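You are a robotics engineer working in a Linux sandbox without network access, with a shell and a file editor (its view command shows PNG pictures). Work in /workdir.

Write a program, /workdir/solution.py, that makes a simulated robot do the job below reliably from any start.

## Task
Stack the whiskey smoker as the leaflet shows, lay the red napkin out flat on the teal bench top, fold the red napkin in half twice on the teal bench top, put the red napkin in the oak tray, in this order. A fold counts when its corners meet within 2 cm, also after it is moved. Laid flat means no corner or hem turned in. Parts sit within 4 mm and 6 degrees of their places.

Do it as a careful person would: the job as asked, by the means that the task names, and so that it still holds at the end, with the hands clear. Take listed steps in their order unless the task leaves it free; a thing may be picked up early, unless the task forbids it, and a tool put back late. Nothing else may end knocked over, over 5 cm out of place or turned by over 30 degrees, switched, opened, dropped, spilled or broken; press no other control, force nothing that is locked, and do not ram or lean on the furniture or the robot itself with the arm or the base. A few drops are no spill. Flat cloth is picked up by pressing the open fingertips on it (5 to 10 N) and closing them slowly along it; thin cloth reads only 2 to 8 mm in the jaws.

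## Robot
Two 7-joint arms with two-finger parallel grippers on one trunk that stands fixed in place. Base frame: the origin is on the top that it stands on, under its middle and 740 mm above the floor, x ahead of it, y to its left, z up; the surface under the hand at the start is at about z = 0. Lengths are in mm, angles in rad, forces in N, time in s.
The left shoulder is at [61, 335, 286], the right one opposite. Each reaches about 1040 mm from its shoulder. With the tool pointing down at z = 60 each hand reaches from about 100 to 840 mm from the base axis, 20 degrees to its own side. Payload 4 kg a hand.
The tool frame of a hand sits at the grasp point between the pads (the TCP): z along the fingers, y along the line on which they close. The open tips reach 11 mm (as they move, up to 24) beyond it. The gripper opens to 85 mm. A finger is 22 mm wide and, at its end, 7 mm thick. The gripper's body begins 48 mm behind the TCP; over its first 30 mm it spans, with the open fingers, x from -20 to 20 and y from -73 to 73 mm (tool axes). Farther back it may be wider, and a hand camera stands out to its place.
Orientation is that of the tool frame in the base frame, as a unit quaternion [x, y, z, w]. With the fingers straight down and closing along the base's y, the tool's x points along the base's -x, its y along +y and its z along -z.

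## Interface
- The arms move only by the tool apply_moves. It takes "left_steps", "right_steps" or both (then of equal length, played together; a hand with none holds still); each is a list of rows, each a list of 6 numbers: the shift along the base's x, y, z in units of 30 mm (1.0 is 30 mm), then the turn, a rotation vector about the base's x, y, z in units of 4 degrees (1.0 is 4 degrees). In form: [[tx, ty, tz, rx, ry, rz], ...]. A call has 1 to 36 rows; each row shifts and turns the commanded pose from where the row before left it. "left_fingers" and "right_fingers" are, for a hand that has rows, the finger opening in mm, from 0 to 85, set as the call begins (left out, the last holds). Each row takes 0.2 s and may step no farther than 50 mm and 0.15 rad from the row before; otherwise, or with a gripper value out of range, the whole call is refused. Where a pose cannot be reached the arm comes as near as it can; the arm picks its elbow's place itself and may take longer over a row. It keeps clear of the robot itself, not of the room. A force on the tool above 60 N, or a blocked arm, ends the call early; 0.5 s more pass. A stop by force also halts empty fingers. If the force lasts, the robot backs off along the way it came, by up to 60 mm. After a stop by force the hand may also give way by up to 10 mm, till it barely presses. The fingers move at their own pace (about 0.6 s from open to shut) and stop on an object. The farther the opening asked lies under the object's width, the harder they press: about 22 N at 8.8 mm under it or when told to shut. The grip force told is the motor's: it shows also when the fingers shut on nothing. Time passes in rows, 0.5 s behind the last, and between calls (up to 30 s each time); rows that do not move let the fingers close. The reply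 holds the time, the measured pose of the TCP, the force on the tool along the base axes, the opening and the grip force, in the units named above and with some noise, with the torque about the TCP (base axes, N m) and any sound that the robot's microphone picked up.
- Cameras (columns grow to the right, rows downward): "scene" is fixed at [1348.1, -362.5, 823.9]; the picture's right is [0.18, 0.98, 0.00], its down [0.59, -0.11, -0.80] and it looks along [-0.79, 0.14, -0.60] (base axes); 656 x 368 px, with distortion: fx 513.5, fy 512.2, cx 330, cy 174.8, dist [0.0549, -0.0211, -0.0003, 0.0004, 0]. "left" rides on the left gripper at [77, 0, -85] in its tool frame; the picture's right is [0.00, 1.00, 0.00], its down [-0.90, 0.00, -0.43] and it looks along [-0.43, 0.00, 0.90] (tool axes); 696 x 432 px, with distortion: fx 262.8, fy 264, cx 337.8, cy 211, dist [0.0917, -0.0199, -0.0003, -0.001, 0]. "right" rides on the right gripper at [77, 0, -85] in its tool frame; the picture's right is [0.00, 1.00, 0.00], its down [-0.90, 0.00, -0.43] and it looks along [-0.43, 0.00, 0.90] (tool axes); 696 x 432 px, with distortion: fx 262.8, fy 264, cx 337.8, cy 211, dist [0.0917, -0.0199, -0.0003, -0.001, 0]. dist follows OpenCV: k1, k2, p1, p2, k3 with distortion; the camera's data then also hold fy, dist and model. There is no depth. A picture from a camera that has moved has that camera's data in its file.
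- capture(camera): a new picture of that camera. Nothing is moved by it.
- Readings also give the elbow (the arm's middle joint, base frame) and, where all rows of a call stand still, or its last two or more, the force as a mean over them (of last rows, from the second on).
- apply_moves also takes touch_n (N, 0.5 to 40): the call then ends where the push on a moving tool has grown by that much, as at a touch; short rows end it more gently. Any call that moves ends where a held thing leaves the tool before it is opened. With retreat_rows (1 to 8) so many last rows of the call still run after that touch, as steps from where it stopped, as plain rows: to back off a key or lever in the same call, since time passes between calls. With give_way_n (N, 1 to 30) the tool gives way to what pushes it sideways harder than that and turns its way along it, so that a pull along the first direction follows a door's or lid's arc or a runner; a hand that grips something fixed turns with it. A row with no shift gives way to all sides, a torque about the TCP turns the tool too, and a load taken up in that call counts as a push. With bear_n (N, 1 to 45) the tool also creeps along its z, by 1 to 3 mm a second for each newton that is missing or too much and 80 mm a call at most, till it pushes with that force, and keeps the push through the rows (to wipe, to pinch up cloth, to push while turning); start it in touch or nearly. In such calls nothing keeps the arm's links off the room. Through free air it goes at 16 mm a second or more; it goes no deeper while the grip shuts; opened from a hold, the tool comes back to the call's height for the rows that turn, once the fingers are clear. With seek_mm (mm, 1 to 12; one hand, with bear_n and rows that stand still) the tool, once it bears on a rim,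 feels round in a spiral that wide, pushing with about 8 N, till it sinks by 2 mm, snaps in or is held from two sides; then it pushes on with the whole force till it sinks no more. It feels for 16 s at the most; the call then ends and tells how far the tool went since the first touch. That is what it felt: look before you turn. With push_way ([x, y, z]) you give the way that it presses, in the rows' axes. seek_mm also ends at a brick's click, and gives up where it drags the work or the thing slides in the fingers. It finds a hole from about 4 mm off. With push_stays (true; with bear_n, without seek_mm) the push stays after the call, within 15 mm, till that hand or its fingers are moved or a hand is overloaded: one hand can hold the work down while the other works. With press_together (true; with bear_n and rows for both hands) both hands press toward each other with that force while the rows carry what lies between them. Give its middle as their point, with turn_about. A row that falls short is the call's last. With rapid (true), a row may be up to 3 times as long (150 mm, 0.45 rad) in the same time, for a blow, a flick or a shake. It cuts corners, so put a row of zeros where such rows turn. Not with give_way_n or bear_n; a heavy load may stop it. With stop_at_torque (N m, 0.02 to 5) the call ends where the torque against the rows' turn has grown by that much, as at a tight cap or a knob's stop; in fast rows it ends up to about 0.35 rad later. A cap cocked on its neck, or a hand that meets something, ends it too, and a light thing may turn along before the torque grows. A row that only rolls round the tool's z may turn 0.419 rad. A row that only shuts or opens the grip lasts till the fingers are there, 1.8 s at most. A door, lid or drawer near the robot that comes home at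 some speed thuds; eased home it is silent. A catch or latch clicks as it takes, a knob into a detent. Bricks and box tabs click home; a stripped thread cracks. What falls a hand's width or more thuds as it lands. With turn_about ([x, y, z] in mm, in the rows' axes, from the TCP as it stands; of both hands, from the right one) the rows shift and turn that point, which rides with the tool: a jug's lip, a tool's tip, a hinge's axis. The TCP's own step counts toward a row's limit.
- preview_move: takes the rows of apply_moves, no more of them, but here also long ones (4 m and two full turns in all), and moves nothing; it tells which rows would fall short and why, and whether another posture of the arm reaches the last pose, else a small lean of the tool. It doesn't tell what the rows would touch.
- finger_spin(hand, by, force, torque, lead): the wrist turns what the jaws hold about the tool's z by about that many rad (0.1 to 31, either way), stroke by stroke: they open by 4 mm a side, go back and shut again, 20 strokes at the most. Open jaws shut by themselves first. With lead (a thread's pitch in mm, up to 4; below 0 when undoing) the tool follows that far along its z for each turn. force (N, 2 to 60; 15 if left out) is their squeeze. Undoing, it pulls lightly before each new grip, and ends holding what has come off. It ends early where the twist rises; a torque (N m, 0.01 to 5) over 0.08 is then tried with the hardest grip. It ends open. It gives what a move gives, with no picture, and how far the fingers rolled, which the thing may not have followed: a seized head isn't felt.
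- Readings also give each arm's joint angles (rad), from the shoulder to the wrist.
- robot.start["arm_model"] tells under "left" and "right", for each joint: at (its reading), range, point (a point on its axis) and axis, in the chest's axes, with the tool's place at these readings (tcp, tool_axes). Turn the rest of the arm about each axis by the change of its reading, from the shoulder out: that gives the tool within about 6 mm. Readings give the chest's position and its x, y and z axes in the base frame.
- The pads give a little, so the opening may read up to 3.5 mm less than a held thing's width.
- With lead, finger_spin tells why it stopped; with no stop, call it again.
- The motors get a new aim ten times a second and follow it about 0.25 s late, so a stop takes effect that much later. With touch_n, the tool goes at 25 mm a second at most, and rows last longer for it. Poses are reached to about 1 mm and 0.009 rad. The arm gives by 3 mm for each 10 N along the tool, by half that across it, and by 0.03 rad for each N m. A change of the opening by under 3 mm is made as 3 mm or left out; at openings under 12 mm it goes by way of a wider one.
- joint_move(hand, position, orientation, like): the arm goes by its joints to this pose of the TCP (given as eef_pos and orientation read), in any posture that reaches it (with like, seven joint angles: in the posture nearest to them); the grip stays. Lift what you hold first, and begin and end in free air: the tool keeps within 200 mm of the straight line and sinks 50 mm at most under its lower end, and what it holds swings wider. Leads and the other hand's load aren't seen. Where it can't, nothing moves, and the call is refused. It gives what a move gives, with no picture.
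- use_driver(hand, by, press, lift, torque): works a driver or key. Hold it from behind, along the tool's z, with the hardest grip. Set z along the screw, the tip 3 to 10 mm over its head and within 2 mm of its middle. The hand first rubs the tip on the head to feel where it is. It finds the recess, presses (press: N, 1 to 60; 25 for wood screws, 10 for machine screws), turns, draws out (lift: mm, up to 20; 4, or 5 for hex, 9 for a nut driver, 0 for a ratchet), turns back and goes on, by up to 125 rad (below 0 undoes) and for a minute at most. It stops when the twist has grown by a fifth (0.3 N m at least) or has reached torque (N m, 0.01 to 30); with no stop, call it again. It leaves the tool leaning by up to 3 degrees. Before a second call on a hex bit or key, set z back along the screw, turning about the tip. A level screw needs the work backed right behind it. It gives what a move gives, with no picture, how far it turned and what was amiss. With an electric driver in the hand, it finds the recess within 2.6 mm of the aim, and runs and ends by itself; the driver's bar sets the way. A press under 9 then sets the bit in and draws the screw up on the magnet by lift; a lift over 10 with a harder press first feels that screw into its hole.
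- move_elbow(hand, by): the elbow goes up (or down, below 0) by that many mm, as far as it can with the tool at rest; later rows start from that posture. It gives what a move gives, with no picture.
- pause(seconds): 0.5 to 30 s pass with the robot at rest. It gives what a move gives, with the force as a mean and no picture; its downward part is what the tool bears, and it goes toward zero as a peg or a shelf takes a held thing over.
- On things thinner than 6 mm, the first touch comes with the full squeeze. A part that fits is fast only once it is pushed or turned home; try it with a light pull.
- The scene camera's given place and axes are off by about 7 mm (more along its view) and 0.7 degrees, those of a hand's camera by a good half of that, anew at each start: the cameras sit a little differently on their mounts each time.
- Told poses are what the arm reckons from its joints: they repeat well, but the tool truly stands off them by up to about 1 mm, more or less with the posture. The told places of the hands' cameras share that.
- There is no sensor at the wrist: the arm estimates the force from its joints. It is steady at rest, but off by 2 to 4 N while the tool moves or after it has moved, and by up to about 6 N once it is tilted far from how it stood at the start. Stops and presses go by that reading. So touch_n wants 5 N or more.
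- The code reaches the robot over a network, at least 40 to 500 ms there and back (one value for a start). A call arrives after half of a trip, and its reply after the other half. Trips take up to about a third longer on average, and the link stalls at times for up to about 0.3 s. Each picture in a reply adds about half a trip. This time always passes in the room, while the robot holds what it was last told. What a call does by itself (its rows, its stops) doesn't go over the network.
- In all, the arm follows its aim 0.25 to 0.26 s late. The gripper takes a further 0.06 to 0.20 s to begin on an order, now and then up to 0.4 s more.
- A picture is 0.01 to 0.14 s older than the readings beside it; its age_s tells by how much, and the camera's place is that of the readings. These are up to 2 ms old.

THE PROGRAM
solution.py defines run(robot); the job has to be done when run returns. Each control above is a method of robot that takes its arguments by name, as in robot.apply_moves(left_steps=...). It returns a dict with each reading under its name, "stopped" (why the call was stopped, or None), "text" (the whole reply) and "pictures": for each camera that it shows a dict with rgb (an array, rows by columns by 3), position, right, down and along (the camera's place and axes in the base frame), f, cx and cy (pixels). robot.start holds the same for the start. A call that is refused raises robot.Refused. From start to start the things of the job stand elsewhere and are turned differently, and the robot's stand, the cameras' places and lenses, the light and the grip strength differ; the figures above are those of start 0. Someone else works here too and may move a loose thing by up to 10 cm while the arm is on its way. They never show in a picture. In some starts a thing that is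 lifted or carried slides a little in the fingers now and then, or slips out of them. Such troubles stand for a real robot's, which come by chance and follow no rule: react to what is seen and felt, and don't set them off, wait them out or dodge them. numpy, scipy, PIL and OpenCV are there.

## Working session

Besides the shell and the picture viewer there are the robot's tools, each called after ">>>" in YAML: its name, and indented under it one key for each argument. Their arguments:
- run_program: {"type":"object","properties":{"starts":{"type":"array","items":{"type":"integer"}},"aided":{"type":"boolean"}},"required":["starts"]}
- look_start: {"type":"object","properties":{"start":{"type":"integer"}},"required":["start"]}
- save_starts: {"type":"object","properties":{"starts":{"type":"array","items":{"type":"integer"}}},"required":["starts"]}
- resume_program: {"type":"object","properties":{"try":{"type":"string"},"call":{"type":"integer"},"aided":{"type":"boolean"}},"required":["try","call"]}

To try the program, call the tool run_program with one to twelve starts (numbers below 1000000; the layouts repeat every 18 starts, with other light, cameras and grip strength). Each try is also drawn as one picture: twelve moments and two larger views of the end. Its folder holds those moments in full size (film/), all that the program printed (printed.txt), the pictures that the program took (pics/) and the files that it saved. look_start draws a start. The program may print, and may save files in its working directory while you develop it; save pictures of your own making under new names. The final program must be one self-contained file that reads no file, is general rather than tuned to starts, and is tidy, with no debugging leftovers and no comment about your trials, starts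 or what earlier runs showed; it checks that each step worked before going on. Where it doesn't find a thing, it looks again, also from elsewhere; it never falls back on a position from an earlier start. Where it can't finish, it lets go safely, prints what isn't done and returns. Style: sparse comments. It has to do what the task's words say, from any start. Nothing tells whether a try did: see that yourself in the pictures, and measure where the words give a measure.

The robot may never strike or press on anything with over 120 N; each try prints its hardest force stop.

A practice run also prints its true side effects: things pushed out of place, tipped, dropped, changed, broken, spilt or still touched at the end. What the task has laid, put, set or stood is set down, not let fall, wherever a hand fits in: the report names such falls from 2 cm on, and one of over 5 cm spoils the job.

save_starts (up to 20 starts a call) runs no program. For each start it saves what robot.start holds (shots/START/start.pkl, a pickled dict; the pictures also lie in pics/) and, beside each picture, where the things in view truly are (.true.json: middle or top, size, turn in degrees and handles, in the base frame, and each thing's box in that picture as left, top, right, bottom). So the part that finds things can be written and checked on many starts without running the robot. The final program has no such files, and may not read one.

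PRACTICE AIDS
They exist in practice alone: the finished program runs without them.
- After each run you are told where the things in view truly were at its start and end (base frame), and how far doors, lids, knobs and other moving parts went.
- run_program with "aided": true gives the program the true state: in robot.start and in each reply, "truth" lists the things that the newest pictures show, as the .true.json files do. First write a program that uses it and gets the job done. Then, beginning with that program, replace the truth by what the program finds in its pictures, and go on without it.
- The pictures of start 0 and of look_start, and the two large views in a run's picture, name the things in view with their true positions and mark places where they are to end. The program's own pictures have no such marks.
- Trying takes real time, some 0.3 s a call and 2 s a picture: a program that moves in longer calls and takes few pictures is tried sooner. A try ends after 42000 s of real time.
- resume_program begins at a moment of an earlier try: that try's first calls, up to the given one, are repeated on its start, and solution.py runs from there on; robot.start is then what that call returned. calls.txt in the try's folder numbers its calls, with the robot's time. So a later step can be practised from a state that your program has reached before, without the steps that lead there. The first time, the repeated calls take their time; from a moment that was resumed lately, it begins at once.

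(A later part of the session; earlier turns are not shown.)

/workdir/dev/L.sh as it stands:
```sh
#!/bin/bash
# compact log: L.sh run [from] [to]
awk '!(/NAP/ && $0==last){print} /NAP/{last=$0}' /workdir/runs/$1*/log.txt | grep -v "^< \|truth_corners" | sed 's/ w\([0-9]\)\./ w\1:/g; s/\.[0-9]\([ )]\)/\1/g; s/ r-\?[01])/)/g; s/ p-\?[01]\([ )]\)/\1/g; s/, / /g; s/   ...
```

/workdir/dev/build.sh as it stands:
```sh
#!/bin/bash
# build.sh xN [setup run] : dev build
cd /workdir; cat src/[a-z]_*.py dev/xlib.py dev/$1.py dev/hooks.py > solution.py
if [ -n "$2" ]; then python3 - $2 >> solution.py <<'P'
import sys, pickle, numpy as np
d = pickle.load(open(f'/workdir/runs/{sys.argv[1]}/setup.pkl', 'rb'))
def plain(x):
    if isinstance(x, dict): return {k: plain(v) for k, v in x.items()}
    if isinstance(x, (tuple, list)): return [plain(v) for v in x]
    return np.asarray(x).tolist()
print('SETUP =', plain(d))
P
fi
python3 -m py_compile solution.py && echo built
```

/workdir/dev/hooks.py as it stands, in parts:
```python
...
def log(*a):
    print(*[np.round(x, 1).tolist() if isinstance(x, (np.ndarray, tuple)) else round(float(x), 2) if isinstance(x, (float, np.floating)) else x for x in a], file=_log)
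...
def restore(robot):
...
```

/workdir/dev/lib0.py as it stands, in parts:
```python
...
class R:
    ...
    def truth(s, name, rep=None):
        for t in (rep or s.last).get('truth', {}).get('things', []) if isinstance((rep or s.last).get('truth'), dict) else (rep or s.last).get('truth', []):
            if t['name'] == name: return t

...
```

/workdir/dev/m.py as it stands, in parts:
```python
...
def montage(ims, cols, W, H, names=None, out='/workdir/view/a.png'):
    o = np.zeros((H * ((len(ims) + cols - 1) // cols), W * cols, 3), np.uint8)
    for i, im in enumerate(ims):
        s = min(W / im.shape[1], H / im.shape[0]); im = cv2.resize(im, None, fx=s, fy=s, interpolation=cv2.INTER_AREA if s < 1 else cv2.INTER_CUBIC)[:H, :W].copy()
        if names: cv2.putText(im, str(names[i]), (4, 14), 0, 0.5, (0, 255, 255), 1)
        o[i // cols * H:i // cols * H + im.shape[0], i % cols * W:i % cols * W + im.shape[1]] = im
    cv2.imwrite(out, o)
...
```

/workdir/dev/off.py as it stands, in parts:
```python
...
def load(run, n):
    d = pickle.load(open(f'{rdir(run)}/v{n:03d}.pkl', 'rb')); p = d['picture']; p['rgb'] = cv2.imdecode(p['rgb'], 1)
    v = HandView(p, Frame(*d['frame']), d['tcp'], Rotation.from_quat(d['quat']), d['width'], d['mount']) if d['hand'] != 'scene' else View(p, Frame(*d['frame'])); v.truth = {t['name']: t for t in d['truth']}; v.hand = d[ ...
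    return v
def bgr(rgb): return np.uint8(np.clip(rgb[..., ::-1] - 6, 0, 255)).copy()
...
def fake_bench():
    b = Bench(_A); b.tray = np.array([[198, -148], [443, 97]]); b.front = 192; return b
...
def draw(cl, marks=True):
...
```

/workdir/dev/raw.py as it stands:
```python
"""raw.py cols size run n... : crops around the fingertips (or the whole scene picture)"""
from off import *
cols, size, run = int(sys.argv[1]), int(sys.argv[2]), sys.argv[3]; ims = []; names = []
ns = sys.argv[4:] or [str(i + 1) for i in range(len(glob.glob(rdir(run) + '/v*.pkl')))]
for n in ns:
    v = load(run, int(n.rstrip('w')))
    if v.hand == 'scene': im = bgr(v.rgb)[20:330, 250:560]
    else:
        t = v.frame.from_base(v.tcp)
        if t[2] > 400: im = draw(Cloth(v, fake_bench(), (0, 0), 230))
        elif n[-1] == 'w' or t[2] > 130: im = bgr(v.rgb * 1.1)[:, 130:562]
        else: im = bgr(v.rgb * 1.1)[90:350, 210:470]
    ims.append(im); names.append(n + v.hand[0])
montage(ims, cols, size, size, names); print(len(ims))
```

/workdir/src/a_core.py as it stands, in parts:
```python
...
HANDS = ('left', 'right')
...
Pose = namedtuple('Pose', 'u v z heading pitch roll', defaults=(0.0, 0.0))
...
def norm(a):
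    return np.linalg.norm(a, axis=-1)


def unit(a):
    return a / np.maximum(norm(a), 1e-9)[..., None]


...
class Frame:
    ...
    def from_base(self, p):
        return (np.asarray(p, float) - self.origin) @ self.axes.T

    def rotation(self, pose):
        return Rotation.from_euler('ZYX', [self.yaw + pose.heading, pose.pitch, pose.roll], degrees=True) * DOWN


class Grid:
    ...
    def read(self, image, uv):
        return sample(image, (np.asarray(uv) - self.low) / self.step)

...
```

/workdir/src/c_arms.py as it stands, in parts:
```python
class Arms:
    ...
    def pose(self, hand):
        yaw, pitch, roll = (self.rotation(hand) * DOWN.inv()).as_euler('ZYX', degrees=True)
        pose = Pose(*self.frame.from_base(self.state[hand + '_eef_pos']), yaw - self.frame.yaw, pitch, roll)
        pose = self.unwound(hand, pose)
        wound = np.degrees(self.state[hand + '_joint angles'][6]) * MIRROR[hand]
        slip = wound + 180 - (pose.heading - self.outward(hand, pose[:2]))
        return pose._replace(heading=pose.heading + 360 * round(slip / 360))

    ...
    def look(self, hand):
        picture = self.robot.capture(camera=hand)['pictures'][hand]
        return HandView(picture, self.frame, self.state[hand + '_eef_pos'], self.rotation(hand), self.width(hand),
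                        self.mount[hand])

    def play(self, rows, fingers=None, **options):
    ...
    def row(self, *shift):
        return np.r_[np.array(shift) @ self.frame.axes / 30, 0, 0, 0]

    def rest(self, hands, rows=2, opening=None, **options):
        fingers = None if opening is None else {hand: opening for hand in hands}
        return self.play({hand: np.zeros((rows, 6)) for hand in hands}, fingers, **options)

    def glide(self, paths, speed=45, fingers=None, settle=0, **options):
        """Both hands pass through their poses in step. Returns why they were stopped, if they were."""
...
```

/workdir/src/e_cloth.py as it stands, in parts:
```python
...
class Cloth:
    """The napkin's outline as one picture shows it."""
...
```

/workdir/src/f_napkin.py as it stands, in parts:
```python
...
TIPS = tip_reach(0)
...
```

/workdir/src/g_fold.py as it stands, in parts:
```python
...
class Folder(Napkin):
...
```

View /workdir/view/a.png

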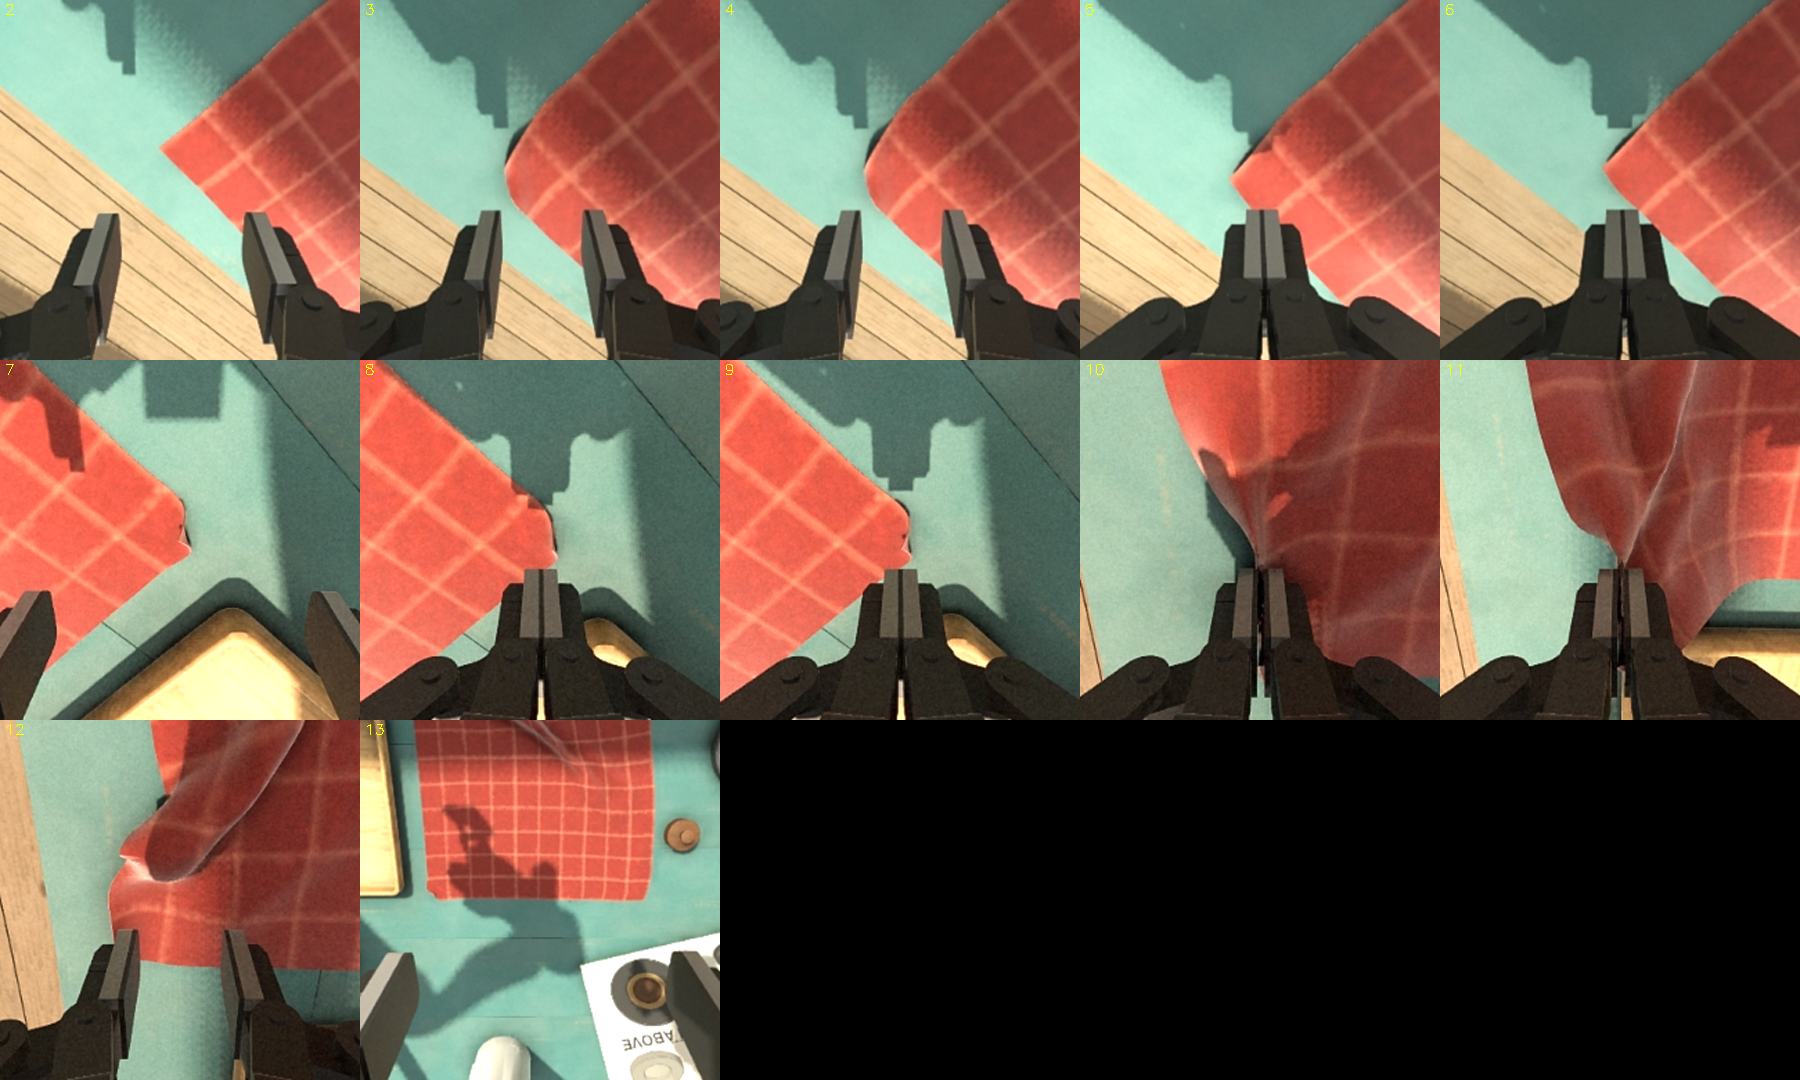

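```bash
cd /workdir/dev; cat > t21.py <<'E'
from off import *
import re
for d in sorted(glob.glob('/workdir/runs/037_*')):
    run=d.split('/')[-1]; L=open(d+'/log.txt').read().split('\n'); cur=None
    for line in L:
        if line.startswith('> fold'): cur=[]
        m=re.match(r'\s*look (\w+) v(\d+) (\w+)',line)
        if m and cur is not None:
            cur.append((m[1],int(m[2]),m[3]))
            if m[3]=='overview':
                lc=[c for c in cur if c[2]=='lower_corner']
                if lc:
                    end=load(run,cur[-1][1]); CE=end.frame.from_base(end.truth['red napkin']['own_corners'])
                    n1=sum(c[2]=='lift_layers' for c in cur)
                    for hand in HANDS:
                        v=load(run,[c for c in lc if c[0]==hand][-1][1]); C=np.array(v.truth['red napkin']['own_corners'])
                        i=norm(C-v.tcp).argmin(); loc=v.rotation.inv().apply(C[i]-v.tcp)-[0,0,TIPS]
                        if norm(loc)>60: continue
                        pin=[c for c in cur if c[0]==hand and c[2]=='pinch']
                        p=load(run,pin[-1][1]); P=p.frame.from_base(p.truth['red napkin']['own_corners'])[i]
                        j=[k for k in np.argsort(norm(CE[:,:2]-CE[i,:2])) if k!=i][0]
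                        o=unit(CE[i,:2]-CE[:,:2].mean(0)*[1,0]-[0,CE[i,1]-166])
                        print(run[-3:],'F2' if n1 else 'F1',cur[-1][1],hand[0],'corner',i,'z before',round(P[2]),'tip in jaws',np.round(loc).astype(int),'looks',len(lc)//2,'end z',round(CE[i,2]),'gap',np.round(CE[i]-CE[j]).astype(int))
                cur=None
E
python3 t21.py
```

```text
100 F1 42 l corner 2 z before 1 tip in jaws [ 3 -1  0] looks 2 end z 1 gap [-9  6  0]
100 F1 42 r corner 3 z before 1 tip in jaws [ 0 -5  7] looks 2 end z 2 gap [ 3 -7  1]
100 F2 56 l corner 1 z before 1 tip in jaws [-1 -1  0] looks 5 end z 4 gap [ 1 -1  0]
103 F1 38 l corner 1 z before 1 tip in jaws [3 0 0] looks 2 end z 2 gap [-7 -6  1]
103 F1 38 r corner 0 z before 1 tip in jaws [-1  0  0] looks 2 end z 2 gap [ 4 -5  1]
103 F1 58 l corner 3 z before 1 tip in jaws [ 3 -6  4] looks 2 end z 16 gap [-136 -252   14]
103 F1 58 r corner 0 z before 1 tip in jaws [0 0 3] looks 2 end z 7 gap [  8 -25   6]
103 F1 69 l corner 3 z before 1 tip in jaws [ 1 -7  3] looks 2 end z 2 gap [-10 -15  -1]
103 F1 69 r corner 0 z before 2 tip in jaws [-1  0  1] looks 2 end z 1 gap [15  9  0]
104 F1 37 l corner 1 z before 1 tip in jaws [0 0 0] looks 2 end z 3 gap [-7 -6  2]
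104 F1 37 r corner 0 z before 1 tip in jaws [1 0 1] looks 2 end z 9 gap [  5 -11   8]
104 F1 66 l corner 0 z before 1 tip in jaws [1 1 1] looks 2 end z 5 gap [ 2 -1  0]
104 F1 66 r corner 3 z before 11 tip in jaws [-13   0  -8] looks 2 end z 8 gap [ 11 -15   7]
107 F1 40 l corner 2 z before 1 tip in jaws [-1  0  1] looks 2 end z 2 gap [-11 -37   1]
107 F1 40 r corner 3 z before 1 tip in jaws [ 0  0 -1] looks 2 end z 1 gap [ 20 -17  -3]
108 F1 36 l corner 1 z before 1 tip in jaws [ 0 -1  0] looks 2 end z 3 gap [-10  -1   2]
108 F1 36 r corner 0 z before 1 tip in jaws [1 0 0] looks 2 end z 10 gap [-1 -8  9]
108 F1 58 l corner 2 z before 8 tip in jaws [ -1   0 -11] looks 2 end z 10 gap [ 1 -8  6]
108 F1 58 r corner 1 z before 1 tip in jaws [ 3  0 -1] looks 2 end z 2 gap [  8 -17   1]
108 F1 77 l corner 3 z before 1 tip in jaws [ 4 -7  4] looks 2 end z 2 gap [-18  -1  -1]
108 F1 77 r corner 0 z before 1 tip in jaws [0 0 1] looks 2 end z 3 gap [ 6 -8  2]
109 F1 42 l corner 2 z before 1 tip in jaws [ 1  0 -1] looks 2 end z 2 gap [-5  1  1]
109 F1 42 r corner 3 z before 1 tip in jaws [ 1 -6  7] looks 2 end z 2 gap [  5 -15   1]
109 F2 50 l corner 2 z before 2 tip in jaws [ -2   0 -14] looks 2 end z 5 gap [6 1 4]
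110 F1 39 l corner 2 z before 1 tip in jaws [1 0 1] looks 2 end z 2 gap [-11   1  -2]
110 F1 39 r corner 3 z before 1 tip in jaws [ 3 -7  4] looks 2 end z 1 gap [ 24 -26   0]
110 F2 47 l corner 1 z before 4 tip in jaws [ 0 -1 -8] looks 2 end z 3 gap [-11  -3 -14]
110 F1 72 l corner 1 z before 1 tip in jaws [ 2 -1  0] looks 2 end z 1 gap [ 1 -7  0]
110 F1 72 r corner 2 z before 1 tip in jaws [-2  0  0] looks 2 end z 8 gap [ 4 -1  0]
112 F1 41 l corner 2 z before 1 tip in jaws [2 0 2] looks 2 end z 5 gap [-6  5  4]
112 F1 41 r corner 3 z before 1 tip in jaws [ 1 -7  5] looks 2 end z 2 gap [ 10 -16  -5]
112 F2 55 l corner 2 z before 5 tip in jaws [  9  -1 -19] looks 5 end z 3 gap [-4 -6  2]
116 F1 38 l corner 2 z before 1 tip in jaws [ 1 -1  0] looks 2 end z 1 gap [-20   3   0]
116 F1 38 r corner 3 z before 1 tip in jaws [ 0 -6  5] looks 2 end z 2 gap [ 26 -30   1]
116 F2 46 l corner 2 z before 1 tip in jaws [ 12  -1 -15] looks 2 end z 3 gap [ 4 11  2]
117 F1 65 l corner 3 z before 1 tip in jaws [ 1 -6  7] looks 2 end z 2 gap [-10 -17  -2]
117 F1 65 r corner 0 z before 14 tip in jaws [ -6   0 -19] looks 2 end z 15 gap [23  9 14]
```

```bash
cd /workdir; dev/L.sh 037_start110 | awk '/> fold/{f=1} f' | head -90
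```

```text
> fold
 #143 t252 l(150 141 94 h136) w45 g0 Fz1 r(-161 142 94 h43) w45 g0 Fz-1  
> pinch left 136.49
 l33  cloth v033 area 0.12 whole 0 (155 149 f1)
 #145 t254 l(150 143 25 h136) w45 g0 Fz2  
 #146 t255 l(149 143 23 h136) w45 g0 Fz2 B 
 #147 t256 l(134 127 26 h136) w3:5 g0 Fz1  
 #148 t258 l(134 127 27 h136) w1:6 g35 Fz2  
> pinch right 43.24
 r34  cloth v034 area 0.13 whole 0 (-167 151 f2)
  NAP [[-169 -173 2] [158 -174 8] [133 130 2] [-169 149 1]] open 0.98 top 14.0
 #150 t260 r(-162 145 25 h47) w45 g0 Fz1  
 #151 t261 r(-162 146 22 h47) w45 g1 Fz4 B 
 #152 t262 r(-147 130 25 h47) w3:2 g0 Fz3  
 #153 t263 r(-146 129 25 h47) w1:9 g34 Fz2  
 #154 t271 l(141 -100 120 h90) w1:6 g35 Fz2 r(-141 -100 119 h90) w1:6 g34 Fz0  
 #155 t273 l(141 2 159 h90) w1:6 g35 Fz3 r(-140 2 158 h90) w1:6 g35 Fz0  
 l35  cloth v035 area 0.09 whole 0 (153 149 f1)
  NAP [[-176 145 1] [153 148 3] [139 3 134] [-143 9 130]] open 0.55 top 146.0
 r36  cloth v036 area 0.11 whole 0 (-175 146 f2)
  NAP [[-176 145 1] [153 148 3] [139 3 133] [-144 8 130]] open 0.55 top 146.0
 #158 t276 l(131 58 118 h107) w1:6 g34 Fz3 r(-151 54 119 h72) w1:6 g35 Fz-0  
 l37  cloth v037 area 0.09 whole 0 (152 148 f1)
  NAP [[-176 146 1] [152 146 3] [130 60 93] [-157 60 91]] open 0.53 top 106.0
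 r38  cloth v038 area 0.07 whole 0 (-176 147 f2)
  NAP [[-176 146 1] [152 146 3] [130 59 93] [-157 60 91]] open 0.53 top 107.0
 #161 t279 l(129 126 35 h134) w1:6 g35 Fz2 r(-153 125 34 h45) w1:6 g35 Fz-1  
 #162 t280 l(129 126 34 h135) w32 g0 Fz2 r(-153 125 35 h45) w31 g0 Fz-1  
 #163 t282 l(129 126 62 h134) w32 g0 Fz1 r(-153 124 62 h45) w31 g0 Fz0  
 #164 t286 l(142 139 34 h134) w0:0 g28 Fz3 r(-166 138 35 h45) w0:0 g28 Fz1  
 #165 t288 l(142 139 110 h134) w0:0 g28 Fz0 r(-166 139 110 h45) w0:0 g28 Fz-0  
> overview
 #166 t292 l(265 70 299 h91) w85 g0 Fz2 r(-0 -60 429 h180 p10) w85 g0 Fz-1  
 #167 t293 l(265 70 299 h91) w85 g0 Fz2  
   J [[0.6 -0.1 0.0 2.0 0.0 1.3 0.2]] was [0.6 -0.1 0.0 2.0 0.0 1.3 0.2]
 #168 t294 r(-0 -59 429 h180 p10) w85 g0 Fz-1  
   J [[-0.2 0.1 -1.0 1.4 0.1 1.5 0.1]] was [-0.2 0.1 -1.0 1.4 0.1 1.5 0.1]
 r39  cloth v039 area 0.51 whole 1 (152 -14 f0) (152 148 f1) (-175 148 f3) (-185 -13 f0)
  NAP [[-178 148 1] [152 149 4] [141 150 2] [-154 122 1]] open 0 top 8.0
box [332 168 15] [([151.0 -14.0] 2) ([154.0 149.0] 5) ([-185.0 152.0] 10) ([-185.0 -13.0] 2)]
> fold
 #170 t301 l(144 139 95 h135 r5) w48 g0 Fz3 r(142 -7 93 h45 p-12 r-5) w48 g0 Fz1  
> lift_layers left 135.42 2
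> pinch left 135.42 [48 36 5]
 l40  cloth v040 area 0.12 whole 0 (151 150 f1)
 #172 t302 l(143 142 27 h135 r5) w48 g0 Fz1  
 #173 t304 l(143 142 24 h135 r5) w48 g0 Fz2 B 
 #174 t305 l(126 126 26 h134 r5) w4:1 g1 Fz3  
 #175 t307 l(126 125 27 h134 r5) w1:9 g35 Fz3  
 #176 t308 l(103 102 85 h135) w1:9 g35 Fz1  
 l41  cloth v041 area 0.07 whole 0 (74 139 f12)
  NAP [[-178 148 1] [105 102 69] [100 107 61] [-154 122 1]] open 0.46 top 74.0
 #178 t310 l(125 125 44 h134) w1:9 g35 Fz2  
 #179 t311 l(126 125 45 h134 p-12) w1:9 g35 Fz2 r(143 -5 95 h45 r-5) w48 g0 Fz1  
> pinch right 44.89 [48 36 5]
 r42  cloth v042 area 0.11 whole 0 (156 -11 f0)
  NAP [[-176 149 1] [130 123 29] [126 127 20] [-151 123 1]] open 0.49 top 31.0
 #181 t313 r(148 -3 28 h45 r-5) w48 g0 Fz0  
 #182 t314 r(148 -3 23 h45 r-5) w48 g1 Fz3 B 
 #183 t316 r(131 14 25 h45 r-5) w3:5 g1 Fz5  
 #184 t317 r(131 14 25 h45 r-5) w1:9 g35 Fz3  
 #185 t323 l(-84 96 160 h135 p-6) w1:9 g35 Fz3 r(-85 -16 159 h45 p-6) w1:9 g35 Fz-0  
 #186 t324 l(-26 96 160 h135 p-6) w1:9 g35 Fz2 r(-25 -17 160 h45 p-6) w1:9 g35 Fz1  
 l43  cloth v043 area 0.05 whole 0 (115 79 f11) (81 115 f5)
  NAP [[144 52 1] [-25 96 143] [-28 99 135] [92 92 17]] open 0.31 top 149.0
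 r44  cloth v044 area 0.09 whole 0 (103 -69 f8) (102 -45 f10) (130 -37 f4)
  NAP [[144 52 1] [-25 96 143] [-29 100 134] [92 92 17]] open 0.31 top 149.0
 #189 t327 l(-9 68 119 h129 p-6) w1:9 g35 Fz1 r(3 -44 119 h38 p-6) w1:9 g35 Fz1  
 l45  cloth v045 area 0.08 whole 0 (82 114 f4)
  NAP [[144 52 1] [-8 68 103] [-12 71 94] [91 92 17]] open 0.31 top 108.0
 r46  cloth v046 area 0.04 whole 0 (106 -67 f12)
  NAP [[144 52 1] [-7 67 103] [-12 71 94] [91 92 17]] open 0.31 top 108.0
 #192 t330 l(61 77 35 h127 p-6) w1:9 g34 Fz3 r(75 -36 35 h38 p-6) w1:9 g35 Fz0  
 #193 t331 l(61 76 35 h127 p-6) w32 g0 Fz3 r(75 -36 35 h38 p-6) w32 g0 Fz0  
 #194 t332 l(61 76 65 h127 p-6) w32 g0 Fz3 r(75 -36 65 h38 p-6) w32 g0 Fz-1  
 #195 t336 l(77 93 36 h127 p-6) w0:0 g28 Fz1 r(91 -52 35 h38 p-6) w0:0 g27 Fz-1  
 #196 t337 l(76 92 110 h127 p-6) w0:0 g28 Fz1 r(91 -52 110 h38 p-6) w0:0 g27 Fz0  
> overview
 #197 t342 l(264 70 299 h90) w85 g0 Fz1 r(-0 -60 430 h180 p10) w84 g0 Fz1  
 #198 t343 l(264 70 300 h90) w85 g0 Fz1  
   J [[0.7 -0.1 0.1 2.0 0.0 1.3 0.2]] was [0.7 -0.1 0.1 2.0 0.0 1.3 0.2]
 #199 t344 r(-0 -60 430 h180 p10) w84 g0 Fz1  
   J [[0.3 0.1 -0.3 1.4 -0.0 1.5 0.2]] was [0.3 0.1 -0.3 1.4 -0.0 1.5 0.2]
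 r47  cloth v047 area 0.30 whole 1 (119 -81 f1) (144 44 f13) (114 77 f9) (79 113 f4) (-53 108 f1) (-51 -62 f1)
  NAP [[147 46 1] [81 89 3] [88 98 2] [92 92 17]] open 0 top 30.0
box [168 168 15] None
> lay_flat
> overview
 #201 t346 l(264 70 299 h90) w85 g0 Fz1 r(-0 -60 429 h180 p10) w84 g0 Fz0  
 #202 t347 l(264 70 300 h90) w85 g0 Fz1  
```

```bash
cd /workdir; sed -n 158,164p runs/037_start110/calls.txt | cut -c1-200; cat >> dev/xlib.py <<'E'
def tips(arms, tag, hand='right'):
    v = arms.look(hand)
    for t in arms.robot.truth:
        if t['name'] == 'red napkin':
            c = arms.frame.from_base(t['own_corners']); log('RES', tag, np.round(c).astype(int).tolist(), 'top', t['top_z'], 'v', v.index); return c
E
cat > dev/x13.py <<'E'
def run(robot):
    arms, bench = restore(robot); n = Folder(arms, bench)
    out = {'left': unit(np.array([1., 1])), 'right': unit(np.array([-1., 1]))}
    start = {h: arms.pose(h) for h in HANDS}
    tips(arms, 'down')
    arms.rest(HANDS, 1, 32); tips(arms, 'open')
    arms.glide({h: [start[h]._replace(z=80)] for h in HANDS}); tips(arms, 'up'); tips(arms, 'up', 'left')
    def st(L, tag):
        arms.glide({h: [Pose(*(start[h][:2] + out[h] * a), 1 + z + TIPS, *start[h][3:]) for a, z in L] for h in HANDS}, 14, {h: 0 for h in HANDS}); tips(arms, tag)
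    st([(-12, 37), (-12, 36), (-12, 15)], 'behind')
    st([(9, 15)], 'swept')
    st([(9, -2), (9, -2.5), (9, 9)], 'press1')
    st([(19, 9), (19, -2), (19, -2.5), (19, 9), (5, 50)], 'press2'); tips(arms, 'end', 'left')
E
dev/build.sh x13 037_start110
```

```text
158 275.6 s apply_moves
159 275.8 s capture
160 276.6 s capture
161 279.0 s apply_moves
162 280.4 s apply_moves
163 282.0 s apply_moves
164 286.3 s apply_moves
built
```

>>> resume_program:
  try: "037_start110"
  call: 161
  aided: true

```text
start 110: the program ran to its end; ended at 291 s after 15 calls; force stops 0; side effects: none; picture: runs/038_start110/film.png
truly, at the start (base frame, mm): slate coaster middle [586.0, -248.0, 9.0], turned 144.0 degrees; tasting glass middle [740.0, -219.0, 33.0], turned 102.0 degrees; smoker chimney middle [705.0, -340.0, 18.0], turned 163.0 degrees; chip basket middle [564.0, -416.0, 12.0], turned 151.0 degrees; smoker lid middle [467.0, -295.0, 16.0], turned 140.0 degrees; red napkin middle [398.0, -69.0, 21.0], its own corners [[453.0, -134.0, 1.0], [340.0, -124.0, 1.0], [337.0, 47.0, 1.0], [497.0, -27.0, 1.0]], 31% lying open; teal bench top top [318.0, -177.0, 0.0], turned 135.0 degrees; tray top [173.0, 152.0, 6.0], turned 135.0 degrees; leaflet middle [442.0, -504.0, 133.0], turned 134.0 degrees; oak tray middle [173.0, 152.0, 13.0], turned 135.0 degrees
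truly, at the end (base frame, mm): slate coaster middle [602.0, -327.0, 9.0], turned 138.0 degrees; tasting glass middle [602.0, -326.0, 44.0], turned 95.0 degrees; smoker chimney middle [603.0, -327.0, 87.0], turned 165.0 degrees; smoker lid middle [603.0, -327.0, 121.0], turned 105.0 degrees; red napkin middle [485.0, -14.0, 1.0], its own corners [[654.0, -73.0, 1.0], [418.0, 158.0, 4.0], [427.0, 153.0, 2.0], [619.0, -75.0, 1.0]], 50% lying open; teal bench top top [318.0, -177.0, 0.0], turned 135.0 degrees; oak tray middle [173.0, 152.0, 13.0], turned 135.0 degrees
```

```bash
cd /workdir; grep RES runs/038_start110/log.txt; cd dev; python3 raw.py 5 360 038_start110
```

```text
RES down [[-176, 146, 1], [152, 147, 6], [129, 128, 9], [-161, 129, 6]] top 22.0 v 1
RES open [[-176, 146, 2], [153, 148, 4], [132, 147, 3], [-160, 128, 1]] top 21.0 v 2
RES up [[-176, 146, 2], [153, 148, 4], [132, 147, 3], [-160, 128, 1]] top 21.0 v 3
RES up [[-176, 146, 2], [153, 148, 4], [132, 147, 3], [-160, 128, 1]] top 21.0 v 4
RES behind [[-176, 146, 2], [153, 148, 4], [132, 147, 3], [-160, 128, 1]] top 21.0 v 5
RES swept [[-178, 148, 2], [152, 147, 4], [133, 148, 3], [-161, 132, 1]] top 22.0 v 6
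RES press1 [[-179, 149, 1], [152, 149, 4], [142, 151, 3], [-157, 129, 1]] top 11.0 v 7
RES press2 [[-179, 149, 1], [152, 148, 4], [142, 151, 2], [-155, 123, 1]] top 9.0 v 8
RES end [[-179, 149, 1], [152, 148, 4], [142, 151, 2], [-155, 123, 1]] top 9.0 v 9
9
```

View /workdir/view/a.png

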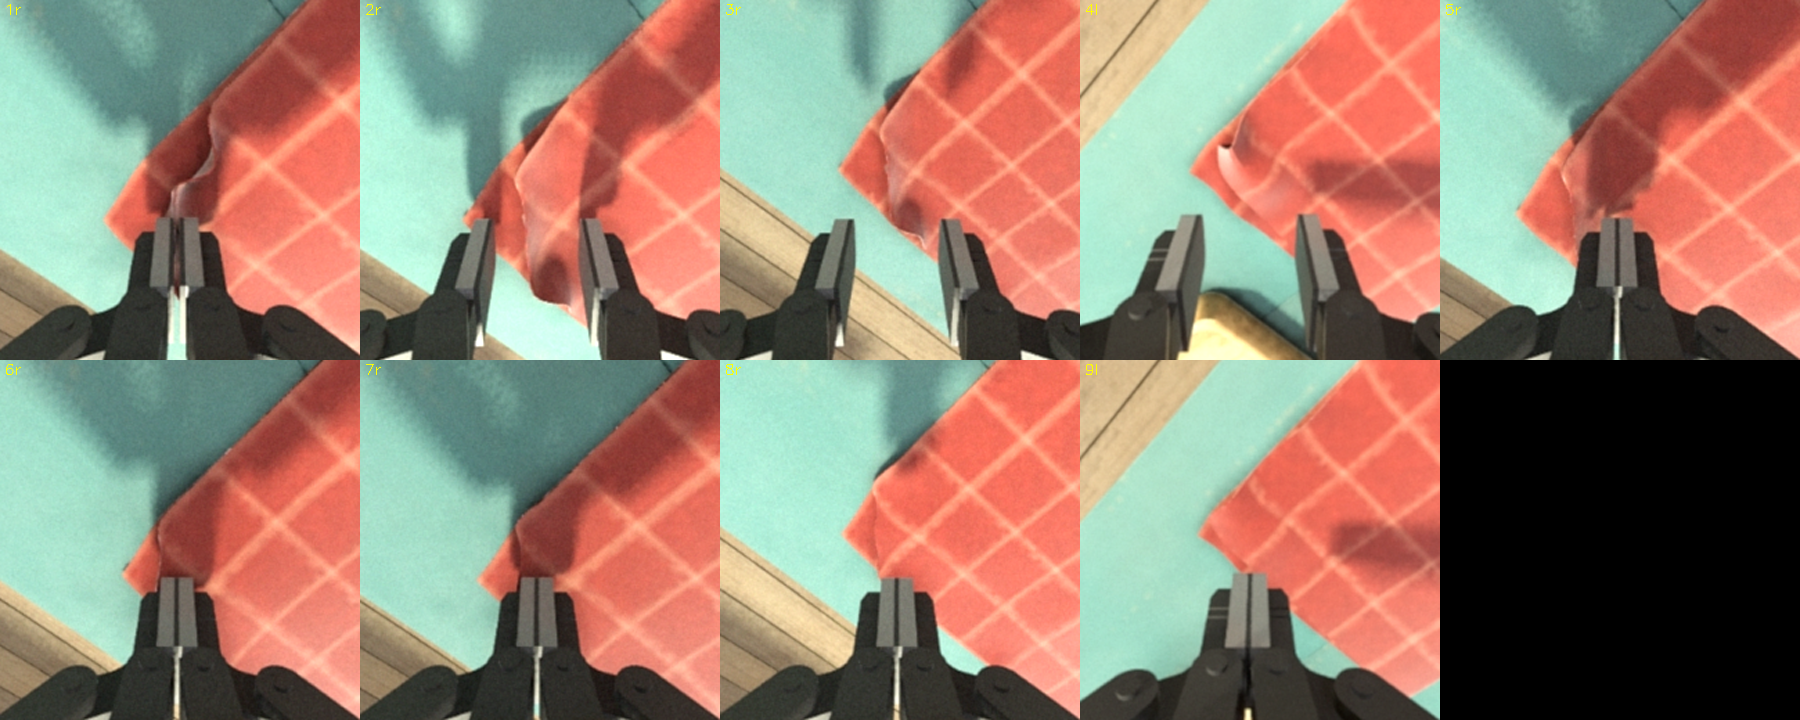

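```bash
cd /workdir; cat > dev/x13.py <<'E'
def run(robot):
    arms, bench = restore(robot); n = Folder(arms, bench)
    out = {'left': unit(np.array([1., 1])), 'right': unit(np.array([-1., 1]))}
    start = {h: arms.pose(h) for h in HANDS}
    def st(L, tag, w=0):
        arms.glide({h: [Pose(*(start[h][:2] + out[h] * a), 1 + z + TIPS, *start[h][3:]) for a, z in L] for h in HANDS}, 14, {h: w for h in HANDS}); tips(arms, tag)
    st([(0, 2), (0, -1.5)], 'down')
    arms.play({h: [arms.row(*out[h] * 8, -0.2)] * 2 for h in HANDS}, {h: 32 for h in HANDS}); tips(arms, 'open')
    st([(16, 45)], 'up', 32); tips(arms, 'up', 'left')
    st([(9, 45), (9, 44), (9, 43), (9, -2), (9, -2.5), (9, 9)], 'press1')
    st([(19, 9), (19, -2), (19, -2.5), (19, 9), (5, 50)], 'press2'); tips(arms, 'end', 'left')
E
dev/build.sh x13 037_start110
```

```text
built
```

>>> resume_program:
  try: "037_start110"
  call: 161
  aided: true

```text
start 110: the program ran to its end; ended at 290 s after 12 calls; force stops 0; side effects: none; picture: runs/039_start110/film.png
truly, at the start (base frame, mm): slate coaster middle [586.0, -248.0, 9.0], turned 144.0 degrees; tasting glass middle [740.0, -219.0, 33.0], turned 102.0 degrees; smoker chimney middle [705.0, -340.0, 18.0], turned 163.0 degrees; chip basket middle [564.0, -416.0, 12.0], turned 151.0 degrees; smoker lid middle [467.0, -295.0, 16.0], turned 140.0 degrees; red napkin middle [398.0, -69.0, 21.0], its own corners [[453.0, -134.0, 1.0], [340.0, -124.0, 1.0], [337.0, 47.0, 1.0], [497.0, -27.0, 1.0]], 31% lying open; teal bench top top [318.0, -177.0, 0.0], turned 135.0 degrees; tray top [173.0, 152.0, 6.0], turned 135.0 degrees; leaflet middle [442.0, -504.0, 133.0], turned 134.0 degrees; oak tray middle [173.0, 152.0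, 13.0], turned 135.0 degrees
truly, at the end (base frame, mm): slate coaster middle [602.0, -327.0, 9.0], turned 138.0 degrees; tasting glass middle [602.0, -326.0, 44.0], turned 95.0 degrees; smoker chimney middle [603.0, -327.0, 87.0], turned 165.0 degrees; smoker lid middle [603.0, -327.0, 121.0], turned 105.0 degrees; red napkin middle [482.0, -13.0, 1.0], its own corners [[653.0, -74.0, 1.0], [420.0, 162.0, 5.0], [425.0, 152.0, 2.0], [644.0, -76.0, 2.0]], 50% lying open; teal bench top top [318.0, -177.0, 0.0], turned 135.0 degrees; oak tray middle [173.0, 152.0, 13.0], turned 135.0 degrees
```

```bash
cd /workdir; r=$(ls runs | tail -1); grep "RES\|#" runs/$r/log.txt; cd dev; python3 raw.py 7 260 $r
```

```text
 #1 t280 l(128.7 126.9 26.4 h135 p0 r-0) w1.6 g35 Fz9 r(-154.1 125.6 25.8 h45 p-0 r-0) w1.6 g35 Fz3  
RES down [[-176, 146, 1], [152, 148, 7], [128, 129, 1], [-161, 129, 1]] top 17.0 v 1
 #3 t282 l(139.1 137.5 25.0 h135 p0 r0) w32.7 g1 Fz4 r(-164.2 136.2 24.7 h45 p-0 r0) w32.1 g0 Fz4  
RES open [[-179, 148, 1], [155, 153, 1], [133, 146, 2], [-169, 136, 2]] top 13.0 v 2
 #5 t284 l(142.7 138.2 69.6 h134 p-0 r-0) w32.4 g0 Fz1 r(-165.9 137.0 69.5 h45 p-1 r-0) w32.1 g0 Fz-1  
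RES up [[-179, 148, 1], [153, 152, 5], [137, 148, 3], [-169, 135, 2]] top 13.0 v 3
RES up [[-179, 148, 1], [153, 152, 5], [137, 148, 3], [-169, 135, 2]] top 13.0 v 4
 #8 t287 l(135.4 132.9 34.1 h134 p-0 r-0) w0.0 g28 Fz2 r(-160.5 131.9 34.4 h45 p-0 r0) w0.0 g29 Fz-0  
RES press1 [[-179, 148, 1], [153, 152, 5], [142, 149, 2], [-174, 141, 2]] top 11.0 v 5
 #10 t289 l(132.5 129.6 75.7 h134 p1 r-0) w0.0 g27 Fz0 r(-157.2 129.4 75.6 h45 p-0 r-0) w0.0 g28 Fz-1  
RES press2 [[-179, 148, 1], [153, 152, 5], [142, 149, 2], [-174, 140, 2]] top 11.0 v 6
RES end [[-179, 148, 1], [153, 152, 5], [142, 149, 2], [-174, 140, 2]] top 11.0 v 7
7
```

View /workdir/view/a.png

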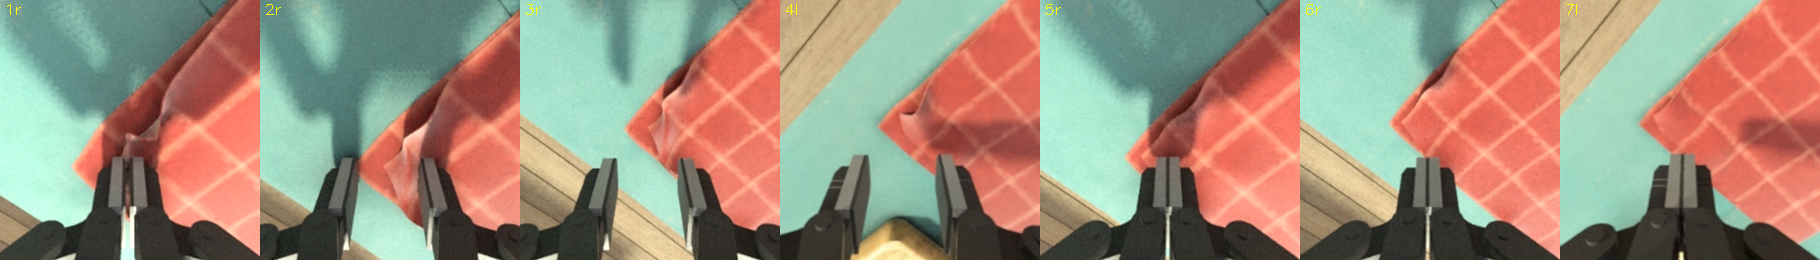

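```bash
cd /workdir/dev; python3 - <<'E'
from off import *
import re
ims=[];names=[]
for run,lo,hi in (('100',46,56),('109',46,50),('110',43,47),('112',45,55),('116',42,46)):
    ns=[n for n in range(lo,hi+1)]
    ns=ns[:2]+ns[-3:] if len(ns)>5 else ns
    for n in ns:
        v=load('037_start'+run,n)
        if v.frame.from_base(v.tcp)[2]>400: ims.append(draw(Cloth(v,fake_bench(),(40,40),150)))
        else: ims.append(bgr(v.rgb*1.1)[:, 130:562])
        names.append(run+' '+str(n)+v.hand[0])
montage(ims,5,340,340,names)
E
```

```text
(no output)
```

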